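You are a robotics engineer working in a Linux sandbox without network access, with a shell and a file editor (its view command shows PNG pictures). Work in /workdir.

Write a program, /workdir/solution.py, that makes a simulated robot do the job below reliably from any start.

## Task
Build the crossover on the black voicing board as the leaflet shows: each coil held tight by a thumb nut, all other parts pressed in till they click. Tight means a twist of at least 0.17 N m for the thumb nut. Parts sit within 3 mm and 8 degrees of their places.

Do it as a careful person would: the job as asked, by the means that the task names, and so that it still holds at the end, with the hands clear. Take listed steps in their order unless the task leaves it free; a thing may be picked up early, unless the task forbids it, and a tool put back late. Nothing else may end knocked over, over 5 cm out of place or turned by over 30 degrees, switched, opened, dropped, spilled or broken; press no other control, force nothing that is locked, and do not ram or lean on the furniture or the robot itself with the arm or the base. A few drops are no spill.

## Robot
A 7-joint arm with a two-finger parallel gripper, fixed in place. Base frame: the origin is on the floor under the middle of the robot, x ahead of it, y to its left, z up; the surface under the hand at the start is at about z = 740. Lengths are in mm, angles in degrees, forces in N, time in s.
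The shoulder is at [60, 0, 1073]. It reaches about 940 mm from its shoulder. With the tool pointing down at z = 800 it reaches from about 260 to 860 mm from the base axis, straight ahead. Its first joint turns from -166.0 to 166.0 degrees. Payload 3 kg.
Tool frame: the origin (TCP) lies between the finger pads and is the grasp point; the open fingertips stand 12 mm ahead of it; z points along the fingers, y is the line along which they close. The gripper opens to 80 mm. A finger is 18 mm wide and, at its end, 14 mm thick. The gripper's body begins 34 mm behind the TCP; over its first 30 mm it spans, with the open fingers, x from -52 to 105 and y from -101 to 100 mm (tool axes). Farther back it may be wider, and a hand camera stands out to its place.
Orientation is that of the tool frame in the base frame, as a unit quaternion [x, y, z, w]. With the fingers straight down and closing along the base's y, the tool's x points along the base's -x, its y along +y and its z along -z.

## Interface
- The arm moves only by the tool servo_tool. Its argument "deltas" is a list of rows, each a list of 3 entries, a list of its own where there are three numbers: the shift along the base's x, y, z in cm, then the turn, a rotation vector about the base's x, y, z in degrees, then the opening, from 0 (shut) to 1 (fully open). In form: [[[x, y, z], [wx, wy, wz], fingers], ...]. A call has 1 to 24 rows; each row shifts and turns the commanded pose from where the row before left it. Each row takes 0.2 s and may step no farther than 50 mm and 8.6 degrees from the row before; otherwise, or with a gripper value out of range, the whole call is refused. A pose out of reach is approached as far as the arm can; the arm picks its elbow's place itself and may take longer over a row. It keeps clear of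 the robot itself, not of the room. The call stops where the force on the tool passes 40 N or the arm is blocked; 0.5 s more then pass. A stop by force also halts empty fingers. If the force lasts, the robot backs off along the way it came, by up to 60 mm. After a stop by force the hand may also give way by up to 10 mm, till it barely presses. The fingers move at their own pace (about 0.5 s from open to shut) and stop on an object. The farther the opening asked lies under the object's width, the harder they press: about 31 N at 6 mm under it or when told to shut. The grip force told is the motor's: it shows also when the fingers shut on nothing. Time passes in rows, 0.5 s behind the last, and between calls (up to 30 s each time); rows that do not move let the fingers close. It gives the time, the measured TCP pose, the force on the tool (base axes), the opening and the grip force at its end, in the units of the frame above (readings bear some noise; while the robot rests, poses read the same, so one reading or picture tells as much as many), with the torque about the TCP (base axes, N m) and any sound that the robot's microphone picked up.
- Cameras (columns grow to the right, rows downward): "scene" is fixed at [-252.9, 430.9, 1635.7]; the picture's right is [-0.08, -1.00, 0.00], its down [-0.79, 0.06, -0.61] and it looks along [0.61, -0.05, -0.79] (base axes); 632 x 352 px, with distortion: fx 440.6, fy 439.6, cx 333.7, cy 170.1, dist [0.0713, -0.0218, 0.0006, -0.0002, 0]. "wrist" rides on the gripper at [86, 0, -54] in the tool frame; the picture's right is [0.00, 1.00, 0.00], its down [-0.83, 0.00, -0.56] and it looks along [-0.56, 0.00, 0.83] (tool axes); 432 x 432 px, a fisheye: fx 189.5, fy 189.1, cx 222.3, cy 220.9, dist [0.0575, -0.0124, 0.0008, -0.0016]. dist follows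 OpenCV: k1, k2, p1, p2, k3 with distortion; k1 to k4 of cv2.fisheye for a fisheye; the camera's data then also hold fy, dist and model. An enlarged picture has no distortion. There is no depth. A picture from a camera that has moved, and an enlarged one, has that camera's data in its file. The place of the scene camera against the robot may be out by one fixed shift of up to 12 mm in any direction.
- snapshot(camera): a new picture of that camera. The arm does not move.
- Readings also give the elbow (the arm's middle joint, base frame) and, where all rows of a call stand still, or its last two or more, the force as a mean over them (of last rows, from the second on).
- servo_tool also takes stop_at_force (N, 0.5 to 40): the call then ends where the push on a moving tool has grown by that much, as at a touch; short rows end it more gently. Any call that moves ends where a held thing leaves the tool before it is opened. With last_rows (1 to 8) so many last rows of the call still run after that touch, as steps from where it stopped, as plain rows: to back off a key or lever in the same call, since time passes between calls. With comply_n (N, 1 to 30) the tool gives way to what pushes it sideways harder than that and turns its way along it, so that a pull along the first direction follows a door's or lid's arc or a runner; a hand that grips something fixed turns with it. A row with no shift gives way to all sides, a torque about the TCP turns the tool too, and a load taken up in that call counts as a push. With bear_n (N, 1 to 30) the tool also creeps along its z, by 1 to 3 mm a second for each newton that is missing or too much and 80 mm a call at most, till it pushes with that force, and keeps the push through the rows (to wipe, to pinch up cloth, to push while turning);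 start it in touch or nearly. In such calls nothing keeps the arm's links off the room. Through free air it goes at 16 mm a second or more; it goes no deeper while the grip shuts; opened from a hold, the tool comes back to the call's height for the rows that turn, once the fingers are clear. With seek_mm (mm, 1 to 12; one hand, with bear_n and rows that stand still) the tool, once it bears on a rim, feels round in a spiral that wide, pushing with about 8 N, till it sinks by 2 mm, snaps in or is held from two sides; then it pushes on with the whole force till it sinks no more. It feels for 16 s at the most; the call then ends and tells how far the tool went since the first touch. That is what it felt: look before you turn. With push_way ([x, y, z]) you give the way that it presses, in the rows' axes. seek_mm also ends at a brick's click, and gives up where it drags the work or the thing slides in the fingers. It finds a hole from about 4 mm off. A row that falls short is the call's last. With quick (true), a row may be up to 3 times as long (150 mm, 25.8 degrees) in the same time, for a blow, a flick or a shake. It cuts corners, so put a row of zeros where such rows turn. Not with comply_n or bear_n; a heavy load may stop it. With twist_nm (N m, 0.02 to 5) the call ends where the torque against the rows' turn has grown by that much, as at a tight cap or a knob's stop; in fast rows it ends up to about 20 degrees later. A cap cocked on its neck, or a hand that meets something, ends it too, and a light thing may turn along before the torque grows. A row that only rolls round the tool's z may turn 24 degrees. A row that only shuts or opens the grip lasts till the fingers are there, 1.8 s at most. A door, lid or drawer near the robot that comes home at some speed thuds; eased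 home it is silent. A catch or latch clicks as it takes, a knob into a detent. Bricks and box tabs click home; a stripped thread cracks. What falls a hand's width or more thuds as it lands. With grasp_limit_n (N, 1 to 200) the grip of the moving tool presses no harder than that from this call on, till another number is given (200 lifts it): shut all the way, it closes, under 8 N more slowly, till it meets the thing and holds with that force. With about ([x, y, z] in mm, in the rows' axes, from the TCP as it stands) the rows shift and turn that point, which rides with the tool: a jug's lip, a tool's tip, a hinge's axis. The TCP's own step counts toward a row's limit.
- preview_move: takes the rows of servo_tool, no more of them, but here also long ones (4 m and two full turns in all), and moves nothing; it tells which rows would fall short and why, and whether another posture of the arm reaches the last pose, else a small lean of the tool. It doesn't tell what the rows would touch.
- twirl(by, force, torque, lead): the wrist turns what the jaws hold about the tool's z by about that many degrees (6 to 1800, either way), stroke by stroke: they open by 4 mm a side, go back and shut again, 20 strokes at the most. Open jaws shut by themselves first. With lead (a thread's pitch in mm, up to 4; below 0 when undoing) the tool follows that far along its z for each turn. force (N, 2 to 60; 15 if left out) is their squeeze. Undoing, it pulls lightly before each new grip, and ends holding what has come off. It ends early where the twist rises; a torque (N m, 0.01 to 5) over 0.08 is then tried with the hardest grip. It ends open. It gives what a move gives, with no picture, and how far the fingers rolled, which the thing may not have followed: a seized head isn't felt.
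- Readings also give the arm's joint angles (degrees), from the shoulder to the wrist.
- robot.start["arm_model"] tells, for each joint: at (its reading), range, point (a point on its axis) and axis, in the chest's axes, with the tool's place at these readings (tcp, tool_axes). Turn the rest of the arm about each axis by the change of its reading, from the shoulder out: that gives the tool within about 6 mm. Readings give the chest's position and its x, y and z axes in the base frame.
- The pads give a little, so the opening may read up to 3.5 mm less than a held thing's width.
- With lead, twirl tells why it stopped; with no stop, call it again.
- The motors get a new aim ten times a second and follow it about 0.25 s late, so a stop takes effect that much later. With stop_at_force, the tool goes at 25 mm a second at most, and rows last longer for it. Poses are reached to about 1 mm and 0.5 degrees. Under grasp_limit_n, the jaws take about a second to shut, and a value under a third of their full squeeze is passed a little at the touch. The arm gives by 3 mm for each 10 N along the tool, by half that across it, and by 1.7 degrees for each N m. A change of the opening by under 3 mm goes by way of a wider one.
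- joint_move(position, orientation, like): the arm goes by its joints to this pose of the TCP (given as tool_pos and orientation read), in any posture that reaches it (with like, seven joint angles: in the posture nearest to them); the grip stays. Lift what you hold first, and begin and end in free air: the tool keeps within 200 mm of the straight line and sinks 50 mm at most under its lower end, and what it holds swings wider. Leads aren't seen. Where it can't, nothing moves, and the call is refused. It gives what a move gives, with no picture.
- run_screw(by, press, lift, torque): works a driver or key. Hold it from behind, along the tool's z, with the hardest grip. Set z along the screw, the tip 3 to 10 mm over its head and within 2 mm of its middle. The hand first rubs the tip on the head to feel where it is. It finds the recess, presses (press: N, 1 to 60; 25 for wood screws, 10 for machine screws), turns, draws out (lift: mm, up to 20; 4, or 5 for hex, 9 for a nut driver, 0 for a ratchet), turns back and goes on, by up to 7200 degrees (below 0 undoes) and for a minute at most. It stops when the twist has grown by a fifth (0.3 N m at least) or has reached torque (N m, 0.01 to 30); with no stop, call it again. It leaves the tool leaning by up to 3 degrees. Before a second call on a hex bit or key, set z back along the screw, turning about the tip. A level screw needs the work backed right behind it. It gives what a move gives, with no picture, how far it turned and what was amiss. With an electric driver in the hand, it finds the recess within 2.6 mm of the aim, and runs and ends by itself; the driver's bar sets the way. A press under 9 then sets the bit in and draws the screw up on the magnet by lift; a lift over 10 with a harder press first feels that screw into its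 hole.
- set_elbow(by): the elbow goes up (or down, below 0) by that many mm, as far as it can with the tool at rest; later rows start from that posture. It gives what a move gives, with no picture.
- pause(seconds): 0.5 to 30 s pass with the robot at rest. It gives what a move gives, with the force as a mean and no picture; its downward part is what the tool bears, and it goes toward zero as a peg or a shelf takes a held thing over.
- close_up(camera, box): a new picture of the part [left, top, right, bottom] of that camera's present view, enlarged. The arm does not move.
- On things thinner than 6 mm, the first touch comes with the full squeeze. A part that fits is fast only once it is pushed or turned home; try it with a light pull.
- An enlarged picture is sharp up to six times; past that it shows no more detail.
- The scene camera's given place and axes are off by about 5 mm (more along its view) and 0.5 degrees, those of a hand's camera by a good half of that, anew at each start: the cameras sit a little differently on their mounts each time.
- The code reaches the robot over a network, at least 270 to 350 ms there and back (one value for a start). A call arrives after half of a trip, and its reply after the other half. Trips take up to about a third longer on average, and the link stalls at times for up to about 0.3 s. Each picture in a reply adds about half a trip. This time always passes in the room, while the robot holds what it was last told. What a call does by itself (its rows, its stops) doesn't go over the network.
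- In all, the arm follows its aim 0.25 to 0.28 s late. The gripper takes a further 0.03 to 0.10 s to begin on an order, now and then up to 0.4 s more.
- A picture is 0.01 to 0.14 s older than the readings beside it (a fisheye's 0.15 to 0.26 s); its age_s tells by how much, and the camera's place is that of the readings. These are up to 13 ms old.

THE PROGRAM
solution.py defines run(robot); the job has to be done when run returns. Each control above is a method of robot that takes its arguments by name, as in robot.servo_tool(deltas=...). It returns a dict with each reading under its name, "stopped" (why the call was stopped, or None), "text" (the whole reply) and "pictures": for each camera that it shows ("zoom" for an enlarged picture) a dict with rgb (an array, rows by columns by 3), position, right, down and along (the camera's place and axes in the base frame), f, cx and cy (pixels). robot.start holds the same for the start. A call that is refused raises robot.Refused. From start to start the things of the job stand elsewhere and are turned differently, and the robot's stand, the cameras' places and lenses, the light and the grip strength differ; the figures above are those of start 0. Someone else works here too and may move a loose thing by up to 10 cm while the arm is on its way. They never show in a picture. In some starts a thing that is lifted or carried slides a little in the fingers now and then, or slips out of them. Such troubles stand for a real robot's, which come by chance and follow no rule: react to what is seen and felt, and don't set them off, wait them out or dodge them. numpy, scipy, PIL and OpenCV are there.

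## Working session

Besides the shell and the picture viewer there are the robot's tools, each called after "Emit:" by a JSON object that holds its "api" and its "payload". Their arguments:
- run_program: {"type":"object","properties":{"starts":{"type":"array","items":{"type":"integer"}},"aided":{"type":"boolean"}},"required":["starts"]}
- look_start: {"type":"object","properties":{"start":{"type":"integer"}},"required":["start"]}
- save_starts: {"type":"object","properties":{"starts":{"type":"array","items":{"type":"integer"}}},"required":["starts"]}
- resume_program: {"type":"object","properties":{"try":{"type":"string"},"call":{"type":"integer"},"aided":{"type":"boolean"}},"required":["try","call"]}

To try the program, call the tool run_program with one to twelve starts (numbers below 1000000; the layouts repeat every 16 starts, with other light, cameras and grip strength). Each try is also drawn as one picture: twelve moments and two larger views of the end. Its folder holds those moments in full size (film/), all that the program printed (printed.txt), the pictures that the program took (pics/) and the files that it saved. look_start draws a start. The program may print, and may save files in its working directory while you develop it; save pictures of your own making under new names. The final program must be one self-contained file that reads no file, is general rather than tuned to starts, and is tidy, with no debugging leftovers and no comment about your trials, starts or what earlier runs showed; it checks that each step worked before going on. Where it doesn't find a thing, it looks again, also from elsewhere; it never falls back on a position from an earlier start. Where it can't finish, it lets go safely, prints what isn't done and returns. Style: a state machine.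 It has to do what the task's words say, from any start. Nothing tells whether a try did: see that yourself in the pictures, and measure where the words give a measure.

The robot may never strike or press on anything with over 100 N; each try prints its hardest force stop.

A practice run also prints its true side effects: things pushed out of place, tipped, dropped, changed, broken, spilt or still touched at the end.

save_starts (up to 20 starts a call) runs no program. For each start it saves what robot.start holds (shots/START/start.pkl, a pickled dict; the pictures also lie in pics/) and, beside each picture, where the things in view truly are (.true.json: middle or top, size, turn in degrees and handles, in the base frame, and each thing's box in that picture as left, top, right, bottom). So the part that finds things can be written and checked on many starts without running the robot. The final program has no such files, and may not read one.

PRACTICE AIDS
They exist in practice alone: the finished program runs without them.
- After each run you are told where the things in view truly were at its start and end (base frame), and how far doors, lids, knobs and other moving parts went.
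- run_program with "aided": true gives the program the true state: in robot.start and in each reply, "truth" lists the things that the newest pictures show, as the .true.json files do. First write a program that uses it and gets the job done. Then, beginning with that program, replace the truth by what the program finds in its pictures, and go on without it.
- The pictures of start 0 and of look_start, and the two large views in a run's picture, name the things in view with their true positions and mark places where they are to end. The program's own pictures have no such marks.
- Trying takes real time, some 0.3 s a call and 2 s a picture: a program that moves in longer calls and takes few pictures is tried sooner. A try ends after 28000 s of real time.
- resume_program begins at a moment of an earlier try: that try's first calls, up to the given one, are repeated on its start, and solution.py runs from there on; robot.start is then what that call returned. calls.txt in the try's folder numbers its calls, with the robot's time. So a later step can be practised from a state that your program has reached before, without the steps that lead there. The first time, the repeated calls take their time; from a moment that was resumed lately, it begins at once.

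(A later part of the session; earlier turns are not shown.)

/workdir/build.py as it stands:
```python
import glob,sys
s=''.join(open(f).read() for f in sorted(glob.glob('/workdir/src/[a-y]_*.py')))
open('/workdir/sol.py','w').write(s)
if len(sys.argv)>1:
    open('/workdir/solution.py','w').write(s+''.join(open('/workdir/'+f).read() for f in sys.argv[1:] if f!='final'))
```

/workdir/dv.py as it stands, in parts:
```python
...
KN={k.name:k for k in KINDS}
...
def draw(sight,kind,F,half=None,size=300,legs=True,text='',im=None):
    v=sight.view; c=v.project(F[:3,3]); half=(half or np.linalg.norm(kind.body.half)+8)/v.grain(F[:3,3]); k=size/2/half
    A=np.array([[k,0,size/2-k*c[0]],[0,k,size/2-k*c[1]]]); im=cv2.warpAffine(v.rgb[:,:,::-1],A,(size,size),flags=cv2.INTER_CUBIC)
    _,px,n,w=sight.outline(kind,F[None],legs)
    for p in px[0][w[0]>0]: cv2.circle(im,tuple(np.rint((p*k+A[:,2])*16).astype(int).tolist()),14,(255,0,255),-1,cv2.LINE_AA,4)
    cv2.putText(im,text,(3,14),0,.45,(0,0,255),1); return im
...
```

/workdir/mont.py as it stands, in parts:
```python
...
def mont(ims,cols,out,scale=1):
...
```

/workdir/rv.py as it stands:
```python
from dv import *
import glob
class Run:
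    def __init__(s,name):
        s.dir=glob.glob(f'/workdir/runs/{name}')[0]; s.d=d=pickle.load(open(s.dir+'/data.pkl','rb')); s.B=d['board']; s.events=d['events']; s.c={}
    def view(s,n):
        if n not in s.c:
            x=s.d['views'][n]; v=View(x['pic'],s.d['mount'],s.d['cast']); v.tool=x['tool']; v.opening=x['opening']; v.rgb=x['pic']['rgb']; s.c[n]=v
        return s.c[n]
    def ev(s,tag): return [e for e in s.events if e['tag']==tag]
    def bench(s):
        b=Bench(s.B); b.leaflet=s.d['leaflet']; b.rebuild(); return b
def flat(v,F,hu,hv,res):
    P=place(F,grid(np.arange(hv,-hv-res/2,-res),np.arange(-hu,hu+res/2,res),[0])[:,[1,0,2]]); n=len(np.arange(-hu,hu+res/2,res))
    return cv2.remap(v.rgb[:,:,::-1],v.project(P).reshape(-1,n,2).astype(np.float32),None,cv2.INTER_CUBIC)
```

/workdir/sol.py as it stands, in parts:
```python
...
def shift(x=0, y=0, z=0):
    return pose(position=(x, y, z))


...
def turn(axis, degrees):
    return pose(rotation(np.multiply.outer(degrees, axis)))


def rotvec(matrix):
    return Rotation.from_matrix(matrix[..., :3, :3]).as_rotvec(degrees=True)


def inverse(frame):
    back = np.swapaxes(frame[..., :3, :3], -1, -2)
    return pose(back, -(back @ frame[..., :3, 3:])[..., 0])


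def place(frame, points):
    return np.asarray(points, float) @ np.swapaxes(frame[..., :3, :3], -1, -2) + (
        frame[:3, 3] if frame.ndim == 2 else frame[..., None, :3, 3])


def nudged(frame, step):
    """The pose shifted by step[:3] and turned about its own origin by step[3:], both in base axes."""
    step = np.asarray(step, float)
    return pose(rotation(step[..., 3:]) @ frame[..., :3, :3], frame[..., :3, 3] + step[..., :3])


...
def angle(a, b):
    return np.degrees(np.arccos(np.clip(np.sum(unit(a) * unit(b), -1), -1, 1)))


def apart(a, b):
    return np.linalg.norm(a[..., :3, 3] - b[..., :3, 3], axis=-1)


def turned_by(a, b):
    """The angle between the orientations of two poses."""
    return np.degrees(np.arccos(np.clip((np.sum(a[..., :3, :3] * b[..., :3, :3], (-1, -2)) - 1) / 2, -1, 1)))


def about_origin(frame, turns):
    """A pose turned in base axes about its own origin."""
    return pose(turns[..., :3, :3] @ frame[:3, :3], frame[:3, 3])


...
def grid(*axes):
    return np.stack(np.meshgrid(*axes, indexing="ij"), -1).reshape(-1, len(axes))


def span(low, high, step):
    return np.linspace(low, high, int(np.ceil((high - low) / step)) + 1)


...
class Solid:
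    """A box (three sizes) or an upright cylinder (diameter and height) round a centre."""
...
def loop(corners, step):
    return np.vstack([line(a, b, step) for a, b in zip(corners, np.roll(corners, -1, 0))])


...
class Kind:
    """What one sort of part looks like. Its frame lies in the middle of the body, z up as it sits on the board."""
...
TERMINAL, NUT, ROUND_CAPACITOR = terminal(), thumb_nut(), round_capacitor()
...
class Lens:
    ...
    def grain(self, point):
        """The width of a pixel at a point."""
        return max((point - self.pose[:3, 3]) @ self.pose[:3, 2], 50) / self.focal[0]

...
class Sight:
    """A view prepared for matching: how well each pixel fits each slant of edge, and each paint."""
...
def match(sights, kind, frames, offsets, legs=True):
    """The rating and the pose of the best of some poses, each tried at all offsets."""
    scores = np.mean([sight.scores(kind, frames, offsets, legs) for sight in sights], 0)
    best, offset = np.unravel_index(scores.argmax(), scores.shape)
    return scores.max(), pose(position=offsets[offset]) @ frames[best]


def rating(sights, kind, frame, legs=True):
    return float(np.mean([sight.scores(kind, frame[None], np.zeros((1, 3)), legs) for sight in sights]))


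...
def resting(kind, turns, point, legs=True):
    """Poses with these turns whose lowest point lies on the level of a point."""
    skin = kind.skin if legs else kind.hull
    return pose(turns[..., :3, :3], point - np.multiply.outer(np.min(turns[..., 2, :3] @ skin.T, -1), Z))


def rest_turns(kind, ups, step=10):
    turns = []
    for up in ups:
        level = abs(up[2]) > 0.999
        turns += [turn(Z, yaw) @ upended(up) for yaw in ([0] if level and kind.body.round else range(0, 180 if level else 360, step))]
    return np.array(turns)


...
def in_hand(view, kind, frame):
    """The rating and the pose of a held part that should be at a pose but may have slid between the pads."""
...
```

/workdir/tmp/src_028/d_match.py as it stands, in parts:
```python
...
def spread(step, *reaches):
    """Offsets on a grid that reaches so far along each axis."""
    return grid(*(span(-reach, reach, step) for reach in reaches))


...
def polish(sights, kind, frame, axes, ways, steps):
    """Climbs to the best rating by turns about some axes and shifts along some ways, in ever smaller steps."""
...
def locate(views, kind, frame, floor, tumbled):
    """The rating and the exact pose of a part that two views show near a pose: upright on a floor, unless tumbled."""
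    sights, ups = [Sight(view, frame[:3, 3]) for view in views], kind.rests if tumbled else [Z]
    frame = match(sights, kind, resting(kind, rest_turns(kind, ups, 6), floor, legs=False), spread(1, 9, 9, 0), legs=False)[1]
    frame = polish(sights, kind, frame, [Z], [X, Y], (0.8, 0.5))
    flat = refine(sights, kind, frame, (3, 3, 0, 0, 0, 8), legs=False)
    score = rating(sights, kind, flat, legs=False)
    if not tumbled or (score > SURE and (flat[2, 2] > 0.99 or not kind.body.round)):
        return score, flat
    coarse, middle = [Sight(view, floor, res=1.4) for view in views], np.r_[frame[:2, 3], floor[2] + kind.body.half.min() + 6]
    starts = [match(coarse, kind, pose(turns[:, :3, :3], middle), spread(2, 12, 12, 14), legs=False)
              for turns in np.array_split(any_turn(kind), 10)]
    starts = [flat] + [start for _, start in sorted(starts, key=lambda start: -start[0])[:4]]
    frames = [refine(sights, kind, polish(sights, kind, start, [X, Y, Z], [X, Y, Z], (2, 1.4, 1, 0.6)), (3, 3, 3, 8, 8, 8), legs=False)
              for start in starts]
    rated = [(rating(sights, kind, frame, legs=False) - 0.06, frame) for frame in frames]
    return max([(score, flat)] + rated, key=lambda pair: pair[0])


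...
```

```bash
cd /workdir && awk '/R2: the/{f=1} /R3: the/{f=0} f' runs/028_start40/log.txt | cut -c1-220; echo; awk '/leaflet/{f=1} /R1: the/{f=0} f' runs/028_start42/log.txt | cut -c1-220; echo;  awk '/C4: the/{f=1} f' runs/028_start15/log.txt | cut -c1-220; grep -h 'servo' runs/028_start*/log.txt | grep -o 'F \[[^]]*\]' | tr -d 'F[],' | awk '{m=sqrt($1*$1+$2*$2+$3*$3); if(m>17) print m}' | sort -n | tail -5
```

```text
R2: the green resistor is in place
> inspect t=246 j3=16
    scan [26, 27] thumb n 0.75, grey co 0.51, white r 0.43 2s
    locate white resistor 0.40 [-263.6 -132.3  -12. ] yaw 122 tilt 0 TRUE [-0.6  0.3  0.8] yaw 180 tilt 0 0s
    locate thumb nut 0.76 [-314.3 -117.   -11. ] yaw 41 tilt 0 TRUE [-0.2 -0.3  0.8] yaw 49 tilt 0 0s
    way fit 12.0 [-0. -0.  8.] [ 584.   84. -320.   -7.    0.   -0.] [ 516.   49. -298.   86.    0.   -0.] 1s
> pick t=260 j3=24
    w 11.3 grip [ 0.15 -0.    7.48]
    hand 28 0.42 [0. 0. 0.] [-0.  5.  0.] TRUE [-0.2  0.1  1.3] yaw 180 tilt 0 | expected TRUE [-0.2  0.1  1.3] yaw 180 tilt 0
> insert t=280 j3=15
      servo 8 [ 0.17 -0.11  4.01] [ 0.   0.3 -0.3] F [1.5, 0.9, -2.3] w 11.3   row 7: FORCE
      servo 8 bear_n=8 seek_mm=4 [1.02 0.32 1.21] [-0.9 -0.4  0.7] F [0.5, -1.44, 7.47] w 11.4   row 8: it sank and bears again, or is held from two sides
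      servo 8 bear_n=8 seek_mm=4 [1.23 0.11 1.21] [-0.3 -0.7  0.4] F [-1.49, -1.13, 7.55] w 11.3   row 8: it sank and bears again, or is held from two sides
      servo 8 bear_n=15 [1.02 0.18 0.51] [-0.5 -1.1  0.4] F [-3.39, -3.76, 14.45] w 11.3   
      servo 5 [0.95 0.11 0.61] [-0.7 -1.2  0.3] F [0.7, 0.2, -0.5] w 11.3   row 2: FORCE
    check 29 0.48 6.5 TRUE [0.3 0.2 1.8] yaw -180 tilt 3

    leaflet [-83.2 216.2 -18. ] yaw -11 tilt 60 1.14 6s
    scan [10, 11, 12, 13, 14, 15, 16, 17] thumb n 0.79, orange  0.77, thumb n 0.75, thumb n 0.70, blue ca 0.70, red cap 0.67, cream c 0.67, termina 0.65, yellow  0.63, grey co 0.60, green r 0.58, termina 0.56, round c 0.
> inspect t=107 j3=-22
    scan [18, 19] white r 0.41, white r 0.17 1s
    locate white resistor 0.33 [ 311.7 -110.3  -12. ] yaw -139 tilt 0 TRUE [-0.   0.2  0.6] yaw 0 tilt 0 0s
    way fit 12.0 [-0. -0.  8.] [ 468.  -91. -320.   -3.   -0.    0.] [ 367.  -39. -298.   84.    0.   -0.] 1s
> pick t=147 j3=-6
    w 11.2 grip [-0.02 -0.    8.34]
    hand 20 0.45 [0. 0. 0.] [0. 0. 0.] TRUE [0.9 0.  1.4] yaw 0 tilt 1 | expected 
> insert t=170 j3=19
      servo 7 [-0.38  0.21  3.6 ] [ 0.4 -0.3 -0.1] F [-1.0, -0.2, -0.2] w 11.2   row 6: FORCE
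      servo 8 bear_n=8 seek_mm=4 [-0.38 -0.07  0.1 ] [ 0.2 -0.4 -0.1] F [-0.37, 0.19, 5.68] w 11.2 snap  row 8: it sank and bears again, or is held from two sides
    check 21 0.46 2.0 TRUE [-0.  -0.4  1.6] yaw 0 tilt 1

C4: the round capacitor is in place
> inspect t=1733 j3=-5
    unwound [-26. -15.   2. 146.   0.  49.  44.] 
    scan [86, 87] round c 0.45 1s
    locate round capacitor 0.40 [363.2 -20.5  -2.8] yaw 92 tilt 98 TRUE [-0.1  0.5 -1.4] yaw -2 tilt 95 2s
> find_legs t=1755 j3=-2
    legs 0.31 [363.8 -20.2  -3.8] yaw 90 tilt 97 x [ 1.  0. -0.] TRUE [-0.7  0.2 -0.4] yaw -0 tilt 95
    way fit 25.0 [ 0. -0. 12.] [ 491.  -25. -312.  -65.   47.   22.] [ 460.    5. -280.   -5.   -4.  -45.] 1s
> pick t=1774 j3=-12
    w 23.7 grip [-0.42  0.   11.68]
    hand 90 0.48 [0.3 0.5 0.4] [-0. -6. -0.] TRUE [ 0.6 -1.  -0.9] yaw -2 tilt 2 | expected TRUE [ 0.1 -0.6 -1.3] yaw -2 tilt 2
carry: the round capacitor has slid in the fingers and needs a new grip
> recover t=1795 j3=-60
> set_down t=1797 j3=-64
      servo 8 [0.2  0.16 0.1 ] [-0.2 -0.3  0.1] F [-0.4, -0.9, 0.7] w 23.7   row 5: FORCE
> inspect t=1813 j3=-44
    unwound [-30. -15.   5. 146.   2.  49.  44.] 
    scan [91, 92] round c 0.54, round c 0.14 1s
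    locate round capacitor 0.46 [363.3 -20.3  -4.3] yaw 92 tilt 97 TRUE [-0.2  0.3  0.1] yaw -3 tilt 95 2s
    locate round capacitor 0.23 [367.5 -24.6   4.2] yaw 92 tilt 59 TRUE [-10.8   3.9  -6.2] yaw -2 tilt 95 2s
> find_legs t=1833 j3=15
    legs 0.31 [363.7 -20.4  -3.9] yaw 90 tilt 98 x [ 1.   -0.    0.02] TRUE [-0.6  0.3 -0.3] yaw 0 tilt 95
    way fit 25.0 [ 0.  0. 12.] [ 491.  -25. -312.  -65.   48.   22.] [ 460.    5. -280.   -7.   -5.  -45.] 1s
> pick t=1855 j3=0
    w 23.8 grip [ 0.18 -0.   12.41]
    hand 95 0.44 [0. 0. 0.] [-0. -0. -0.] TRUE [-0.7 -0.4  0.3] yaw -3 tilt 2 | expected 
> insert t=1880 j3=-66
      servo 7 [0.26 0.08 8.05] [0.1 0.2 0. ] F [-1.3, -0.5, -1.0] w 23.8   row 3: FORCE
      servo 8 bear_n=8 seek_mm=4 [0.06 0.18 1.05] [ 0.  -0.3 -1.1] F [-0.68, 0.7, 6.48] w 24.0 snap  row 8: it sank and bears again, or is held from two sides
    check 96 0.58 5.5 TRUE [-0.3  0.2  0.7] yaw -0 tilt 1
C5: the round capacitor is in place
> finish t=1898 j3=-68
```

```bash
cd /workdir && for f in runs/028_start*/log.txt runs/022_start*/log.txt; do awk -v f=$f '/snap/{s++} /in place/{ if ($0 !~ /coil|nut/ && s!=1) print f, $0, "snaps", s; s=0}' $f; done; grep -h 'snap' runs/028_start*/log.txt | sed 's/.*servo [0-9]* //; s/\[.*//' | sort | uniq -c; grep -h -o ' w [0-9.]* [a-z]\+[a-z, ]*  ' runs/028_start*/log.txt | awk '{$1="";$2=""; print}' | sort | uniq -c;  grep -h ' hand [0-9]' runs/028_start*/log.txt | grep 'expected TRUE' | sed 's/.*\] \[\(.*\)\] TRUE/\1 TRUE/' | awk '{t=$2<0?-$2:$2; if(t>=2) print}' | cut -c1-120
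```

```text
runs/028_start40/log.txt R3: the white resistor is in place snaps 0
     17 
      1 bear_n=15 
    111 bear_n=8 seek_mm=4 
      1 bear_n=8 seek_mm=6 
      1   pop
    130   snap
-0. -3.  0. TRUE [2.  0.2 0.7] yaw -179 tilt 2 | expected TRUE [ 1.6  0.6 -0.3] yaw -179 tilt 2
-0.  2.  0. TRUE [-0.6 -0.9 -0.2] yaw 11 tilt 0 | expected TRUE [-0.1  0.9  0.4] yaw 11 tilt 0
-0.  2.  0. TRUE [ 0.   0.2 -0.6] yaw -131 tilt 1 | expected TRUE [-0.1  0.2  0.5] yaw -131 tilt 1
-0. -6. -0. TRUE [ 0.6 -1.  -0.9] yaw -2 tilt 2 | expected TRUE [ 0.1 -0.6 -1.3] yaw -2 tilt 2
0. 2. 0. TRUE [-0.1 -0.6 -0. ] yaw -176 tilt 0 | expected TRUE [-0.1  0.4  0.5] yaw -176 tilt 0
-0.  2. -0. TRUE [ 0.2 -1.  -0. ] yaw 180 tilt 1 | expected TRUE [1.3 0.  0.1] yaw 180 tilt 1
 0.  3. -0. TRUE [0.2 0.3 1.5] yaw -180 tilt 0 | expected TRUE [0.4 0.3 1. ] yaw -180 tilt 0
 0.  4. -0. TRUE [-0.5 -1.   1.3] yaw -178 tilt 22 | expected TRUE [-0.8 -0.8  0.3] yaw -178 tilt 22
0. 5. 0. TRUE [-0.4 -1.8  1.6] yaw -179 tilt 23 | expected TRUE [-0.6 -1.1  0.1] yaw -179 tilt 23
 0.  4. -0. TRUE [-0.2 -0.8  0.5] yaw -177 tilt 21 | expected TRUE [-0.1 -0.6  0.5] yaw -177 tilt 21
 0.  5. -0. TRUE [ 0.  -1.   2.6] yaw -172 tilt 18 | expected TRUE [-0.4 -0.3  0.1] yaw -172 tilt 18
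-0.  5.  0. TRUE [-0.2  0.1  1.3] yaw 180 tilt 0 | expected TRUE [-0.2  0.1  1.3] yaw 180 tilt 0
-0.  3. -0. TRUE [-21.4  63.5 -48.9] yaw -163 tilt 0 | expected TRUE [-22.1  62.7 -50.8] yaw -163 tilt 0
-0.  5. -0. TRUE [ 3.7 -0.3  1.6] yaw -1 tilt 0 | expected TRUE [5.4 0.2 1. ] yaw -1 tilt 0
-0. 12. -0. TRUE [2.  0.3 1.3] yaw 0 tilt 13 | expected TRUE [ 4.8 -0.2  4.3] yaw 0 tilt 13
 0.  5. -0. TRUE [ -0.8  59.6 -17.3] yaw 0 tilt 1 | expected TRUE [ -0.3  59.9 -22.4] yaw 0 tilt 1
 0.  2. -0. TRUE [166.6 -59.3 -33.8] yaw -91 tilt 90 | expected TRUE [167.1 -59.2 -38.8] yaw -91 tilt 90
```

```bash
cd /workdir && grep -B4 -A4 ' pop' runs/028_start*/log.txt | cut -c1-200; grep -B6 -A8 'hand 21 0.41\|hand 20 0.39' runs/028_start*/log.txt | cut -c1-210 | head -40; cat > t7.py <<'E'
from rv import *
ims=[]
for run,ns in (('028_start40',(28,29)),('028_start15',(90,96)),('028_start42',(20,21)),('028_start41',(20,21,22))):
    r=Run(run)
    for e in r.events:
        if e['tag'] in('hand','check') and e['views'][0] in ns:
            v=r.view(e['views'][0]); k=KN[e['kind']]; S=Sight(v,e['start'][:3,3],0.5,held=True)
            ims+=[draw(S,k,e['start'],size=300,text=f'{run} {e["tag"]} exp'),draw(S,k,e['frame'],size=300,text=f'{e["score"]:.2f}')]
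mont(ims,6,'tmp/a.png')
E
python3 t7.py
```

```text
runs/028_start15/log.txt-    w 21.4 grip [ 0.25 -0.   12.22]
runs/028_start15/log.txt-    hand 32 0.60 [0. 0. 0.] [0. 0. 0.] TRUE [ 0.4 -0.4  0.3] yaw 179 tilt 1 | expected 
runs/028_start15/log.txt-> insert t=314 j3=-16
runs/028_start15/log.txt-      servo 7 [-0.55  0.26  0.3 ] [ 0.  -0.1  0.2] F [1.2, 1.2, -2.3] w 21.4 snap  row 7: FORCE
runs/028_start15/log.txt:      servo 1 [ 0.65 -0.64  1.9 ] [0.  0.1 0.2] F [0.38, 0.54, -0.55] w 32.3 pop  
runs/028_start15/log.txt-    check 33 0.56 1.5 TRUE [-0.4  0.4  1.2] yaw 180 tilt 0
runs/028_start15/log.txt-LOW: the terminal block is in place
runs/028_start15/log.txt-> inspect t=323 j3=-15
runs/028_start15/log.txt-    unwound [ 10. -15.   5. 146.   2.  49.  44.] 
runs/028_start41/log.txt-> inspect t=104 j3=-26
runs/028_start41/log.txt-    scan [18, 19] thumb n 0.74, thumb n 0.65, white r 0.44, white r 0.15 1s
runs/028_start41/log.txt-    locate white resistor 0.34 [-259.1  -50.2  -12. ] yaw 84 tilt 0 TRUE [-1.  -5.2  0.4] yaw -1 tilt 0 0s
runs/028_start41/log.txt-    way fit 12.0 [-0. -0.  8.] [ 600.   89. -319.  -50.    0.   -0.] [ 472.   74. -297.   61.    0.   -0.] 1s
runs/028_start41/log.txt-> pick t=150 j3=25
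runs/028_start41/log.txt-    w 11.4 grip [ 0.29 -0.    7.42]
runs/028_start41/log.txt:    hand 20 0.39 [ 1.71 -0.5   0.58] [-0.  5. -0.] TRUE [ 3.7 -0.3  1.6] yaw -1 tilt 0 | expected TRUE [5.4 0.2 1. ] yaw -1 tilt 0
runs/028_start41/log.txt-> insert t=175 j3=18
runs/028_start41/log.txt-      servo 7 [0.66 0.61 9.78] [ 0.1  0.  -0.3] F [-0.8, 0.7, -0.1] w 11.3   row 3: FORCE
runs/028_start41/log.txt-      servo 8 bear_n=8 seek_mm=4 [1.93 0.04 5.58] [-0.4 -0.2  2.2] F [0.23, -0.28, 7.68] w 11.4   
runs/028_start41/log.txt-      servo 8 bear_n=8 seek_mm=4 [ 5.75 -0.52  4.98] [ 0.4 -0.1  2.3] F [0.61, 0.15, 7.73] w 11.4   
runs/028_start41/log.txt-      servo 8 bear_n=15 [ 5.4  -0.45 -0.52] [ 0.2 -0.2  2.4] F [-1.07, 1.01, 11.4] w 11.4   
runs/028_start41/log.txt:    hand 21 0.41 [ 2.51  0.5  -3.27] [-0. 12. -0.] TRUE [2.  0.3 1.3] yaw 0 tilt 13 | expected TRUE [ 4.8 -0.2  4.3] yaw 0 tilt 13
runs/028_start41/log.txt-> insert t=222 j3=25
runs/028_start41/log.txt-      servo 8 [0.17 0.39 6.98] [-0.2  0.3 -0.4] F [-0.9, 0.3, 1.6] w 11.4   row 6: FORCE
runs/028_start41/log.txt-      servo 8 bear_n=8 seek_mm=6 [-2.3   0.32 -0.22] [0.4 0.2 0. ] F [-0.08, 0.41, 6.63] w 11.4 snap  row 8: it sank and bears again, or is held from two sides
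runs/028_start41/log.txt-    check 22 0.44 1.0 TRUE [ 0.2 -0.   1.4] yaw 0 tilt 1
runs/028_start41/log.txt-R1: the white resistor is in place
runs/028_start41/log.txt-> inspect t=238 j3=44
runs/028_start41/log.txt-    unwound [ 72. -15.   2. 146.   1.  49. -61.] 
runs/028_start41/log.txt-    scan [23, 24] green r 0.59, cream c 0.18, white r 0.15 2s
```

View /workdir/tmp/a.png

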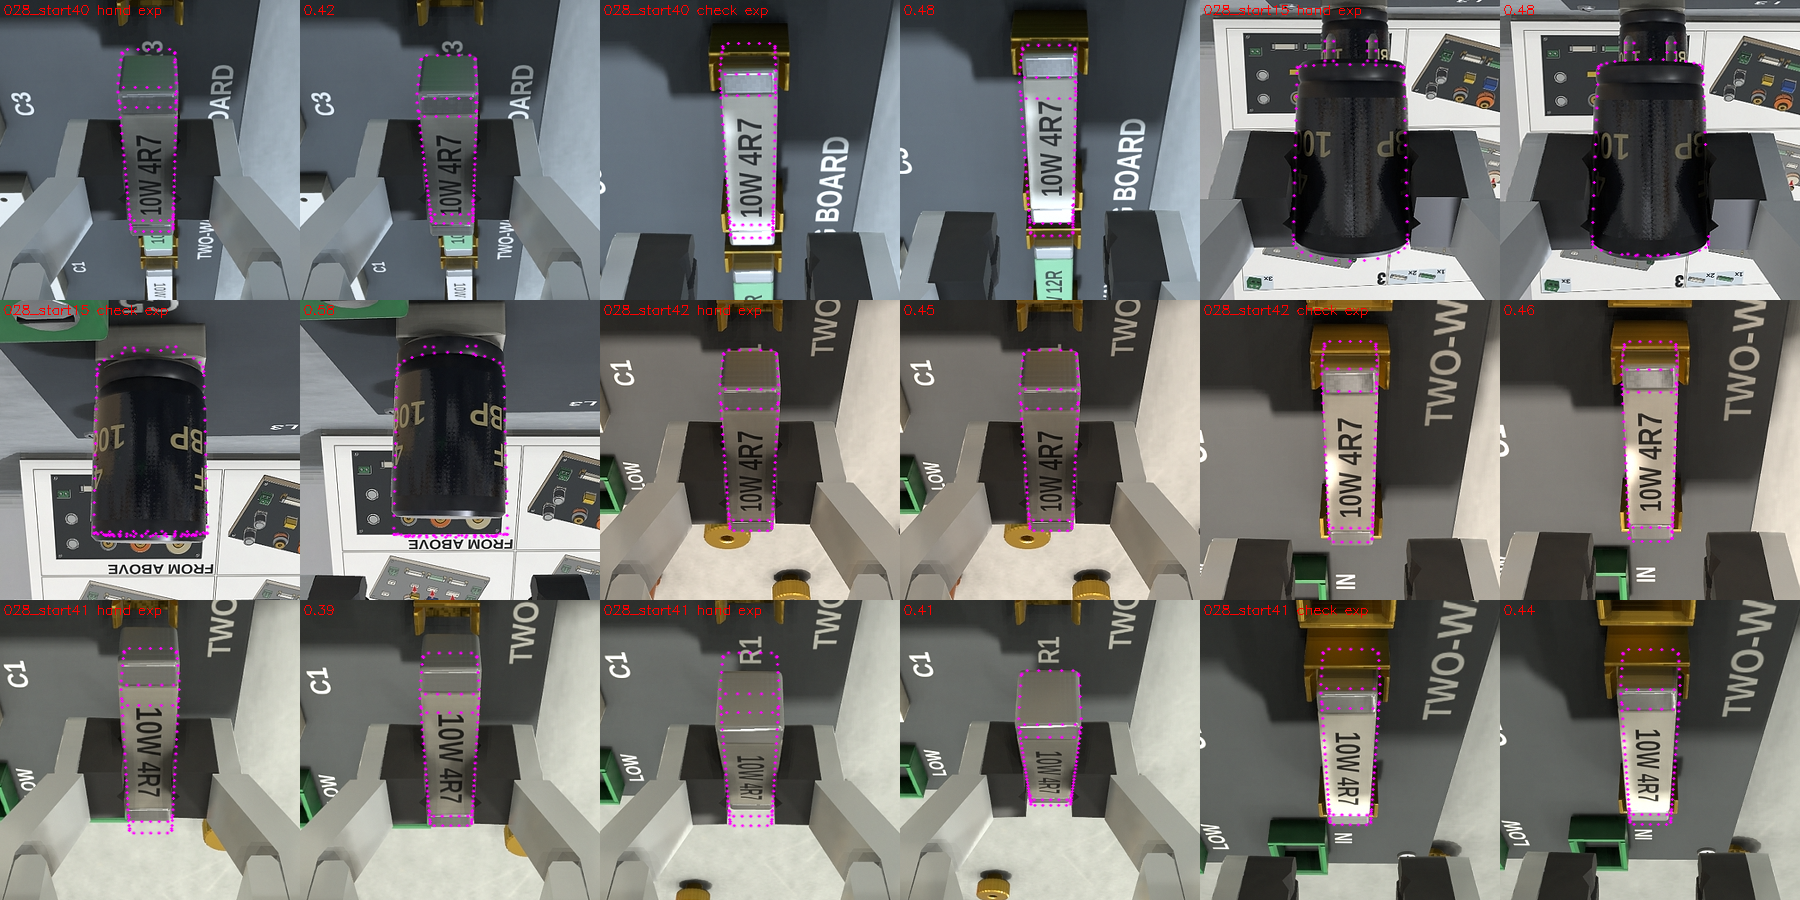

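```bash
cd /workdir && cat > t8.py <<'E'
from rv import *
import glob
for d in sorted(glob.glob('runs/028_start*')):
    r=Run(d[5:])
    for e in r.ev('hand'):
        k=KN[e['kind']]; ts=[t for t in e['truth'] if t['name']==k.name]
        if not ts: continue
        c=lambda F: place(F,[0,0,-3.5*bool(k.pitch)])
        t=min(ts,key=lambda t:np.linalg.norm(t['centre']-c(e['start']))); T=inverse(r.d['views'][e['views'][0]]['tool'])[:3,:3]
        e0,e1=(T@(t['centre']-c(e[x])) for x in('start','frame')); tl=[angle(e[x][:3,2],Z) for x in ('start','frame')]
        if np.linalg.norm(e0)<20 and (max(np.linalg.norm(e0),np.linalg.norm(e1))>2 or max(abs(t['tilt']-x) for x in tl)>2.5): print(d[9:],e['views'],k.name[:9],'exp',e0.round(1),'est',e1.round(1),'tilt',t['tilt'],np.round(tl),f"{e['score']:.2f}")
    for e in r.ev('locate'):
        k=KN[e['kind']]; ts=[t for t in e['truth'] if t['name']==k.name]
        if not ts or e['score']<0.25: continue
        t=min(ts,key=lambda t:np.linalg.norm(t['centre']-e['frame'][:3,3])); er=(t['centre']-place(e['frame'],[0,0,-3.5*bool(k.pitch)]))
        if 1.6<np.linalg.norm(er[:2])<15 and not (k.pitch and t['tilt']>20): print('     LOC',d[9:],e['views'],k.name[:9],er.round(1),f"{e['score']:.2f}")
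E
python3 t8.py
```

```text
start12 [95] red capac exp [ 0.4 -0.3 -8.3] est [ 0.4 -0.3 -8.3] tilt 180 [0. 0.] 0.73
start12 [96] red capac exp [-0.1  0.4 -8. ] est [-0.1  0.4 -8. ] tilt 180 [0. 0.] 0.77
start12 [97] red capac exp [-0.3 -0.6 -7.3] est [-0.3 -0.6 -7.3] tilt 180 [0. 0.] 0.77
start12 [100] red capac exp [-0.5 -0.  -8.2] est [-0.5 -0.  -8.2] tilt 180 [0. 0.] 0.78
start12 [101] red capac exp [-0.1  0.4 -7.5] est [-0.1  0.4 -7.5] tilt 180 [0. 0.] 0.79
start12 [102] red capac exp [-0.1 -0.2 -8.3] est [-0.1 -0.2 -8.3] tilt 180 [0. 0.] 0.76
start12 [153] round cap exp [ 1.4 -0.2 -0.9] est [ 0.9  0.3 -1.9] tilt 2 [0. 3.] 0.47
start14 [89] round cap exp [ 0.   0.1 -0.4] est [ 3.7  0.1 -3. ] tilt 1 [0. 1.] 0.72
start15 [28] white res exp [-6.4  0.   1.7] est [-6.4  0.   1.7] tilt 2 [0. 0.] 0.32
start15 [90] round cap exp [ 1.3 -0.1  0.5] est [ 1.3 -0.6 -0.1] tilt 2 [0. 6.] 0.48
     LOC start15 [26, 27] white res [5.5 3.2 0.2] 0.32
start36 [24] green res exp [ 0.1 -0.3 -1.1] est [-0.2 -0.3 -1.5] tilt 0 [0. 3.] 0.45
start36 [120] round cap exp [-0.8 -0.1 -0.9] est [-0.1 -0.1 -2.4] tilt 23 [24. 23.] 0.63
start36 [130] round cap exp [-0.2 -0.3 -0.4] est [ 1.3 -0.3 -2.4] tilt 18 [18. 17.] 0.61
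start40 [28] white res exp [-0.2 -0.1 -1.3] est [-0.2 -0.1 -1.3] tilt 0 [0. 5.] 0.42
start41 [20] white res exp [ 5.4 -0.2 -1. ] est [ 3.7  0.3 -1.6] tilt 0 [0. 5.] 0.39
start41 [21] white res exp [ 4.4  0.2 -4.7] est [ 1.9 -0.3 -1.5] tilt 13 [ 0. 12.] 0.41
     LOC start41 [18, 19] white res [-4.4 -3.   0.4] 0.34
```

```bash
cd /workdir && cat > t7.py <<'E'
from rv import *
ims=[]
for run,ns in (('028_start15',(26,)),('028_start41',(18,)),('028_start42',(18,))):
    r=Run(run)
    for e in r.ev('locate'):
        if e['views'][0] in ns and 'white' in e['kind']:
            k=KN[e['kind']]; t=min([t for t in e['truth'] if t['name']==k.name],key=lambda t:np.linalg.norm(t['centre']-e['frame'][:3,3]))
            F=e['frame'].copy(); F[:2,3]=t['centre'][:2]
            for n in e['views']:
                v=r.view(n); S=Sight(v,F[:3,3])
                ims+=[draw(S,k,G,size=400,text=f'{run} {rating([S],k,G):.2f}') for G in (e['frame'],F)]
            print((inverse(F)@e['start'])[:3,3], [round(rating([Sight(r.view(n),F[:3,3]) for n in e['views']],k,F@shift(x)),2) for x in range(-8,9)])
mont(ims,4,'tmp/a.png')
E
python3 t7.py
```

```text
[-6.56 -0.09  0.  ] [0.19, 0.32, 0.33, 0.23, 0.19, 0.19, 0.28, 0.38, 0.35, 0.24, 0.18, 0.18, 0.21, 0.23, 0.28, 0.23, 0.22]
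[ 4.97 -0.32  0.  ] [0.18, 0.23, 0.27, 0.2, 0.19, 0.19, 0.23, 0.3, 0.29, 0.23, 0.16, 0.16, 0.23, 0.31, 0.29, 0.17, 0.15]
[-0.62  0.35 -0.  ] [0.12, 0.17, 0.21, 0.16, 0.12, 0.12, 0.19, 0.31, 0.32, 0.32, 0.23, 0.17, 0.16, 0.26, 0.35, 0.28, 0.17]
```

View /workdir/tmp/a.png

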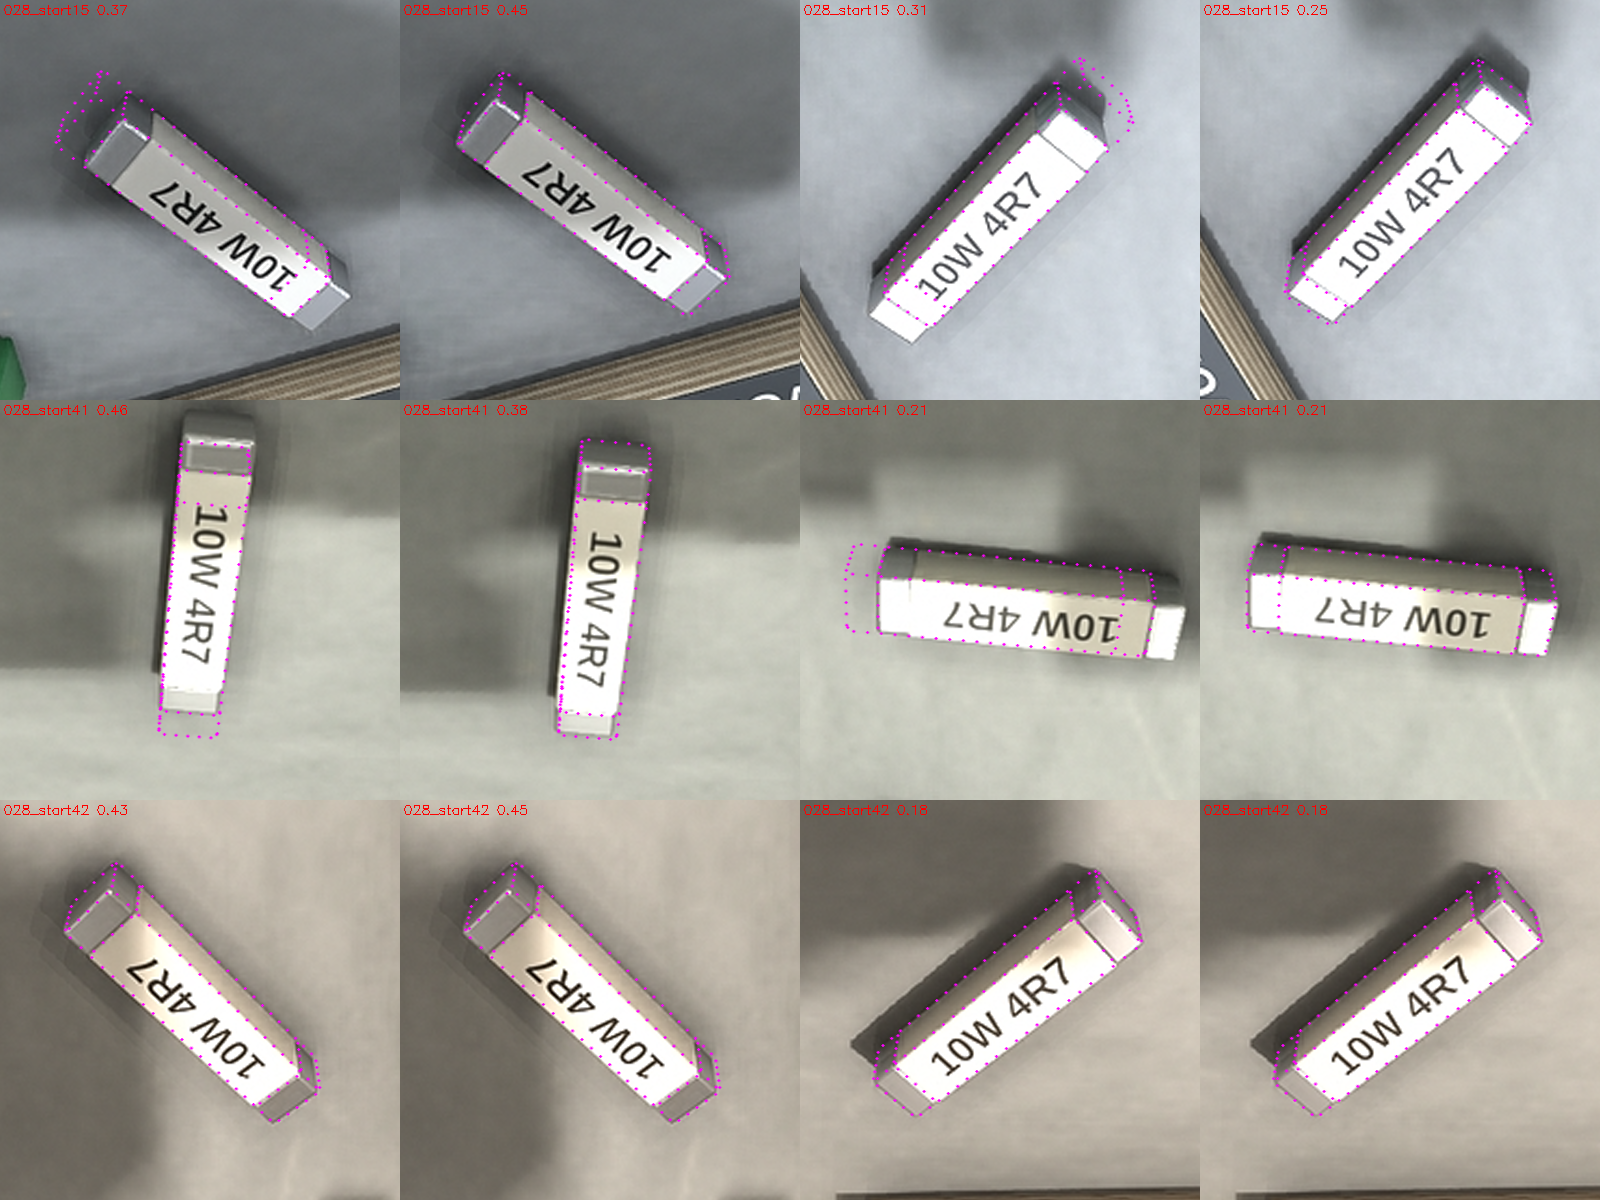

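```bash
cd /workdir && cat > t9.py <<'E'
from rv import *
import glob
def variant(k,mode):
    seam=lambda x,step: loop([(x, -5.8, -5.8), (x, 5.8, -5.8), (x, 5.8, 5.8), (x, -5.8, 5.8)], step)
    if mode=='cur': return k
    if mode=='none': return Kind(k.name,k.body,k.solids,k.paints,[])
    if mode=='none56': return Kind(k.name,k.body,[Solid((56,11.6,11.6))],k.paints,[])
    if mode=='light':
        m=[seam(x,2.5)*(1,1,1,.3,.3,.3) for x in(-22,22)]; return Kind(k.name,k.body,k.solids,k.paints,m)
res={}
for d in sorted(glob.glob('runs/028_start*')):
    r=Run(d[5:])
    for e in r.ev('locate'):
        if 'resistor' in e['kind'] and e['score']>0.2:
            k=KN[e['kind']]; t=min([t for t in e['truth'] if t['name']==k.name],key=lambda t:np.linalg.norm(t['centre']-e['frame'][:3,3]))
            F=e['frame'].copy(); F[:2,3]=t['centre'][:2]
            if apart(F,e['frame'])>12: continue
            S=[Sight(r.view(n),F[:3,3]) for n in e['views']]
            for mode in('cur','none','none56','light'):
                kk=variant(k,mode); sc=lambda xs: match(S,kk,F[None],(grid(xs,[-.7,0,.7],[0])@F[:3,:3].T),legs=False)[0]
                good=sc([-1,-.5,0,.5,1]); bad=sc([-8,-7,-6.5,-6,-5.5,-5,-4,4,5,5.5,6,6.5,7,8]); res.setdefault((k.name,mode),[]).append((good,good/bad))
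for k,v in res.items():
    v=np.array(v); print(k,np.sort(v[:,0])[:5],np.median(v[:,0]).round(2),'ratio',np.sort(v[:,1])[:8])
E
python3 t9.py
```

```text
('white resistor', 'cur') [0.32 0.34 0.36 0.37 0.37] 0.44 ratio [1.08 1.12 1.12 1.2  1.22 1.23 1.3  1.32]
('white resistor', 'none') [0.33 0.39 0.4  0.44 0.44] 0.51 ratio [0.99 1.15 1.2  1.22 1.22 1.24 1.27 1.27]
('white resistor', 'none56') [0.35 0.39 0.4  0.42 0.44] 0.5 ratio [1.07 1.13 1.17 1.19 1.25 1.26 1.26 1.3 ]
('white resistor', 'light') [0.32 0.38 0.38 0.41 0.42] 0.49 ratio [1.03 1.16 1.17 1.2  1.22 1.25 1.25 1.26]
('green resistor', 'cur') [0.48 0.48 0.5  0.5  0.5 ] 0.53 ratio [1.17 1.2  1.28 1.31 1.34 1.35 1.39 1.42]
('green resistor', 'none') [0.43 0.44 0.47 0.48 0.48] 0.51 ratio [1.08 1.11 1.12 1.15 1.15 1.17 1.27 1.29]
('green resistor', 'none56') [0.43 0.43 0.44 0.45 0.46] 0.49 ratio [1.1  1.1  1.12 1.14 1.17 1.21 1.23 1.25]
('green resistor', 'light') [0.46 0.47 0.48 0.49 0.49] 0.52 ratio [1.15 1.16 1.16 1.16 1.17 1.23 1.29 1.36]
```

```bash
cd /workdir && python3 - <<'E'
p='src/d_match.py'; s=open(p).read()
s=s.replace("""    frame = polish(sights, kind, frame, [Z], [X, Y], (0.8, 0.5))
""","""    frame = match(sights, kind, about_origin(frame, turn(Z, span(-5, 5, 1))), spread(0.5, 8, 8, 0), legs=False)[1]
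""")
open(p,'w').write(s)
E
python3 build.py; cat > t9.py <<'E'
from rv import *
import glob
errs=[]
for d in sorted(glob.glob('runs/028_start*'))[int(sys.argv[1])::2]:
    r=Run(d[5:])
    for e in r.ev('locate'):
        k=KN[e['kind']]; ts=[t for t in e['truth'] if t['name']==k.name]
        if not ts or e['score']<0.25 or e['tumbled']: continue
        t=min(ts,key=lambda t:np.linalg.norm(t['centre']-e['frame'][:3,3]))
        if np.linalg.norm(t['centre']-e['frame'][:3,3])>14: continue
        sc,F=locate([r.view(n) for n in e['views']],k,e['start'],e['floor'],False)
        errs.append(np.linalg.norm((t['centre']-F[:3,3])[:2]))
        if errs[-1]>1.3: print(d,e['views'],k.name,errs[-1],sc)
print(len(errs),np.percentile(errs,[50,90,100]))
E
python3 t9.py 0 & python3 t9.py 1; wait
cat > t10.py <<'E'
from rv import *
import glob
rng=np.random.default_rng(0); out={}
for d in sorted(glob.glob('runs/028_start*'))[int(sys.argv[1])::2]:
    r=Run(d[5:])
    for e in r.ev('hand'):
        k=KN[e['kind']]; v=r.view(e['views'][0]); F=e['start']; T=v.tool[:3,:3]
        for name,(x,z,a) in dict(none=(0,0,0),x4=(4,0,0),z4=(0,4,0),a6=(0,0,6),a15=(0,2,15)).items():
            if name!='none' and rng.random()>0.35: continue
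            s=rng.choice([-1,1]); G=nudged(F,np.r_[T@(s*x,0,-z),T[:,1]*a*s]); sc,H=in_hand(v,k,G)
            out.setdefault(name,[]).append((np.linalg.norm((H-F)[:2,3]),abs((H-F)[2,3]),turned_by(H,F)))
for n,v in out.items(): print(n,len(v),'xy',np.percentile(np.array(v)[:,0],[50,80,95,100]),'z',np.percentile(np.array(v)[:,1],[50,80,95,100]),'deg',np.percentile(np.array(v)[:,2],[50,80,95,100]))
E
time (python3 t10.py 0 & python3 t10.py 1; wait)
```

```text
runs/028_start15 [26, 27] white resistor 6.381603709316582 0.32153101135752815
97 [0.51 0.88 6.38]
97 [0.51 0.78 1.08]
none 114 xy [0.   0.   0.68 1.76] z [0.   0.   1.32 5.02] deg [0.   0.   3.35 5.  ]
x4 31 xy [2.09 2.79 2.97 3.18] z [1.   1.77 2.64 4.29] deg [ 1.  2.  5. 10.]
z4 43 xy [0.65 1.95 2.85 3.35] z [0.63 1.34 1.67 3.92] deg [ 1.  2.  5. 10.]
a6 38 xy [0.28 0.68 1.14 1.51] z [0.28 0.7  1.52 4.95] deg [1.  4.2 6.  6. ]
a15 26 xy [0.51 0.88 1.83 2.55] z [0.49 0.89 1.46 1.78] deg [1. 2. 4. 7.]
none 104 xy [0.   0.   1.08 2.83] z [0.   0.   0.78 5.02] deg [ 0.  0.  2. 12.]
x4 29 xy [2.05 3.21 3.97 4.  ] z [1.18 2.06 2.67 2.96] deg [ 1.   2.4  6.2 12. ]
z4 38 xy [0.56 0.95 1.95 2.52] z [0.47 1.25 3.38 4.25] deg [ 1.    2.    5.15 19.  ]
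a6 35 xy [0.53 1.01 1.98 2.8 ] z [0.41 0.99 1.71 3.61] deg [1. 6. 6. 7.]
a15 23 xy [0.53 1.01 3.72 4.05] z [0.62 1.2  1.95 3.64] deg [ 1.   3.   6.9 19. ]
real	1m52.524s
user	2m19.252s
sys	0m2.243s
```

```bash
cd /workdir && cat > t9.py <<'E'
from rv import *
import glob
res={}
for d in sorted(glob.glob('runs/028_start*'))+sorted(glob.glob('runs/022_start*')):
    try: r=Run(d[5:])
    except Exception: continue
    for e in r.ev('locate'):
        if 'white' in e['kind'] and e['score']>0.25:
            k=KN[e['kind']]; F=e['frame'].copy()
            ts=[t for t in e.get('truth',[]) if t['name']==k.name]
            if ts:
                t=min(ts,key=lambda t:np.linalg.norm(t['centre']-e['frame'][:3,3])); 
                if np.linalg.norm(t['centre']-F[:3,3])>12: continue
                if np.linalg.norm(t['centre']-F[:3,3])>3: F[:2,3]=t['centre'][:2]
            vs=[r.view(n) for n in e['views']]
            row=[]
            for rs in (0.75,0.5,0.35):
                S=[Sight(v,F[:3,3],rs) for v in vs]
                sc=lambda xs: match(S,k,about_origin(F,turn(Z,[-2,-1,0,1,2])),(grid(xs,span(-1,1,.25),[0])@F[:3,:3].T),legs=False)[0]
                good=sc(span(-1,1,.25)); bad=sc(np.r_[span(-7.5,-4.5,.25),span(4.5,7.5,.25)]); res.setdefault(rs,[]).append((good,good/bad))
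for k,v in res.items():
    v=np.array(v); print(k,len(v),np.sort(v[:,0])[:5],np.median(v[:,0]).round(2),'ratio',np.sort(v[:,1])[:10])
print(vs[0].grain(F[:3,3]))
E
python3 t9.py
```

```text
0.75 52 [0.27 0.34 0.35 0.37 0.37] 0.44 ratio [1.14 1.18 1.19 1.19 1.2  1.21 1.22 1.22 1.23 1.24]
0.5 52 [0.39 0.41 0.43 0.44 0.45] 0.52 ratio [1.11 1.17 1.26 1.26 1.28 1.29 1.29 1.3  1.31 1.32]
0.35 52 [0.38 0.45 0.46 0.48 0.48] 0.54 ratio [1.11 1.19 1.27 1.27 1.3  1.31 1.33 1.33 1.34 1.35]
0.4027261050823421
```

```bash
cd /workdir && python3 - <<'E'
p='src/d_match.py'; s=open(p).read()
s=s.replace("sights, ups = [Sight(view, frame[:3, 3]) for view in views], kind.rests","sights, ups = [Sight(view, frame[:3, 3], 0.5) for view in views], kind.rests")
open(p,'w').write(s)
E
python3 build.py; cat > t9.py <<'E'
from rv import *
import glob
errs=[]; by={}
for d in sorted(glob.glob('runs/028_start*'))[int(sys.argv[1])::2]:
    r=Run(d[5:])
    for e in r.ev('locate'):
        k=KN[e['kind']]; ts=[t for t in e['truth'] if t['name']==k.name]
        if e['tumbled'] and k is not ROUND_CAPACITOR and e['score']>0.3: continue
        sc,F=locate([r.view(n) for n in e['views']],k,e['start'],e['floor'],e['tumbled'])
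        by.setdefault(k.name,[]).append((e['score'],sc))
        if e['score']<0.3 or sc<0.35 or apart(F,e['frame'])>1.5: print('  low/changed',d,e['views'],k.name,round(e['score'],2),round(sc,2),apart(F,e['frame']).round(1))
        if not ts or e['score']<0.25: continue
        t=min(ts,key=lambda t:np.linalg.norm(t['centre']-e['frame'][:3,3]))
        if np.linalg.norm(t['centre']-e['frame'][:3,3])>14: continue
        errs.append(np.linalg.norm((t['centre']-F[:3,3])[:2]))
        if errs[-1]>1.3 and not e['tumbled']: print(d,e['views'],k.name,errs[-1],sc)
print(len(errs),np.percentile(errs,[50,90,100]),{k[:8]:np.median(v,0).round(2) for k,v in by.items()})
E
python3 t9.py 0 > tmp/o1 & python3 t9.py 1 > tmp/o2; wait; cat tmp/o1 tmp/o2
```

```text
  low/changed runs/028_start12 [107, 108] red capacitor 0.19 0.76 16.7
  low/changed runs/028_start40 [52, 53] cream coil 0.13 0.1 6.2
  low/changed runs/028_start40 [112, 113] yellow capacitor 0.19 0.37 12.7
  low/changed runs/028_start42 [92, 93] round capacitor 0.26 0.32 0.5
116 [0.55 3.14 4.18] {'white re': array([0.4 , 0.51]), 'green re': array([0.5 , 0.56]), 'terminal': array([0.63, 0.69]), 'cream co': array([0.58, 0.59]), 'orange c': array([0.76, 0.77]), 'grey coi': array([0.5 , 0.53]), 'thumb nu': array([0.75, 0.72]), 'red capa': array([0.68, 0.7 ]), 'blue cap': array([0.67, 0.7 ]), 'yellow c': array([0.66, 0.69]), 'round ca': array([0.56, 0.57])}
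runs/028_start15 [26, 27] white resistor 6.401309536525965 0.3923171381962203
  low/changed runs/028_start15 [91, 92] round capacitor 0.23 0.3 9.0
  low/changed runs/028_start41 [18, 19] white resistor 0.34 0.41 5.9
110 [0.56 2.72 6.4 ] {'white re': array([0.47, 0.53]), 'green re': array([0.53, 0.59]), 'terminal': array([0.64, 0.69]), 'cream co': array([0.62, 0.65]), 'orange c': array([0.77, 0.77]), 'grey coi': array([0.49, 0.53]), 'thumb nu': array([0.77, 0.75]), 'red capa': array([0.68, 0.69]), 'blue cap': array([0.68, 0.7 ]), 'yellow c': array([0.67, 0.7 ]), 'round ca': array([0.54, 0.56])}
```

```bash
cd /workdir && cat > t7.py <<'E'
from rv import *
r=Run('028_start15'); e=[e for e in r.ev('locate') if e['views'][0]==26][0]; k=KN[e['kind']]
t=min([t for t in e['truth'] if t['name']==k.name],key=lambda t:np.linalg.norm(t['centre']-e['frame'][:3,3])); F=e['frame'].copy(); F[:2,3]=t['centre'][:2]
S=[Sight(r.view(n),F[:3,3],0.5) for n in e['views']]
f=match(S,k,resting(k,rest_turns(k,[Z],6),e['floor'],legs=False),spread(1,9,9,0),legs=False); print(f[0],(inverse(F)@f[1])[:3,3],rotvec(inverse(F)@f[1]), e['floor']-F[:3,3])
f=match(S,k,about_origin(f[1],turn(Z,span(-5,5,1))),spread(.5,8,8,0),legs=False); print(f[0],(inverse(F)@f[1])[:3,3],rotvec(inverse(F)@f[1]))
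for x in (-6.5,-6,-1,-.5,0): print(x,[round(rating([s],k,F@shift(x)),2) for s in S])
f=match(S,k,about_origin(F,turn(Z,span(-5,5,1))),spread(.25,2,2,0),legs=False); print(f[0],(inverse(F)@f[1])[:3,3],rotvec(inverse(F)@f[1]))
E
python3 t7.py
```

```text
0.3660586207111416 [-6.56 -0.09  0.  ] [0.   0.   0.96] [-5.69 -3.26 -6.  ]
0.4009068883437986 [-6.56 -0.09  0.  ] [ 0.   -0.   -0.04]
-6.5 [0.43, 0.37]
-6 [0.41, 0.33]
-1 [0.51, 0.44]
-0.5 [0.54, 0.39]
0 [0.46, 0.37]
0.4682918300646513 [-0.9  -0.07  0.  ] [0. 0. 0.]
```

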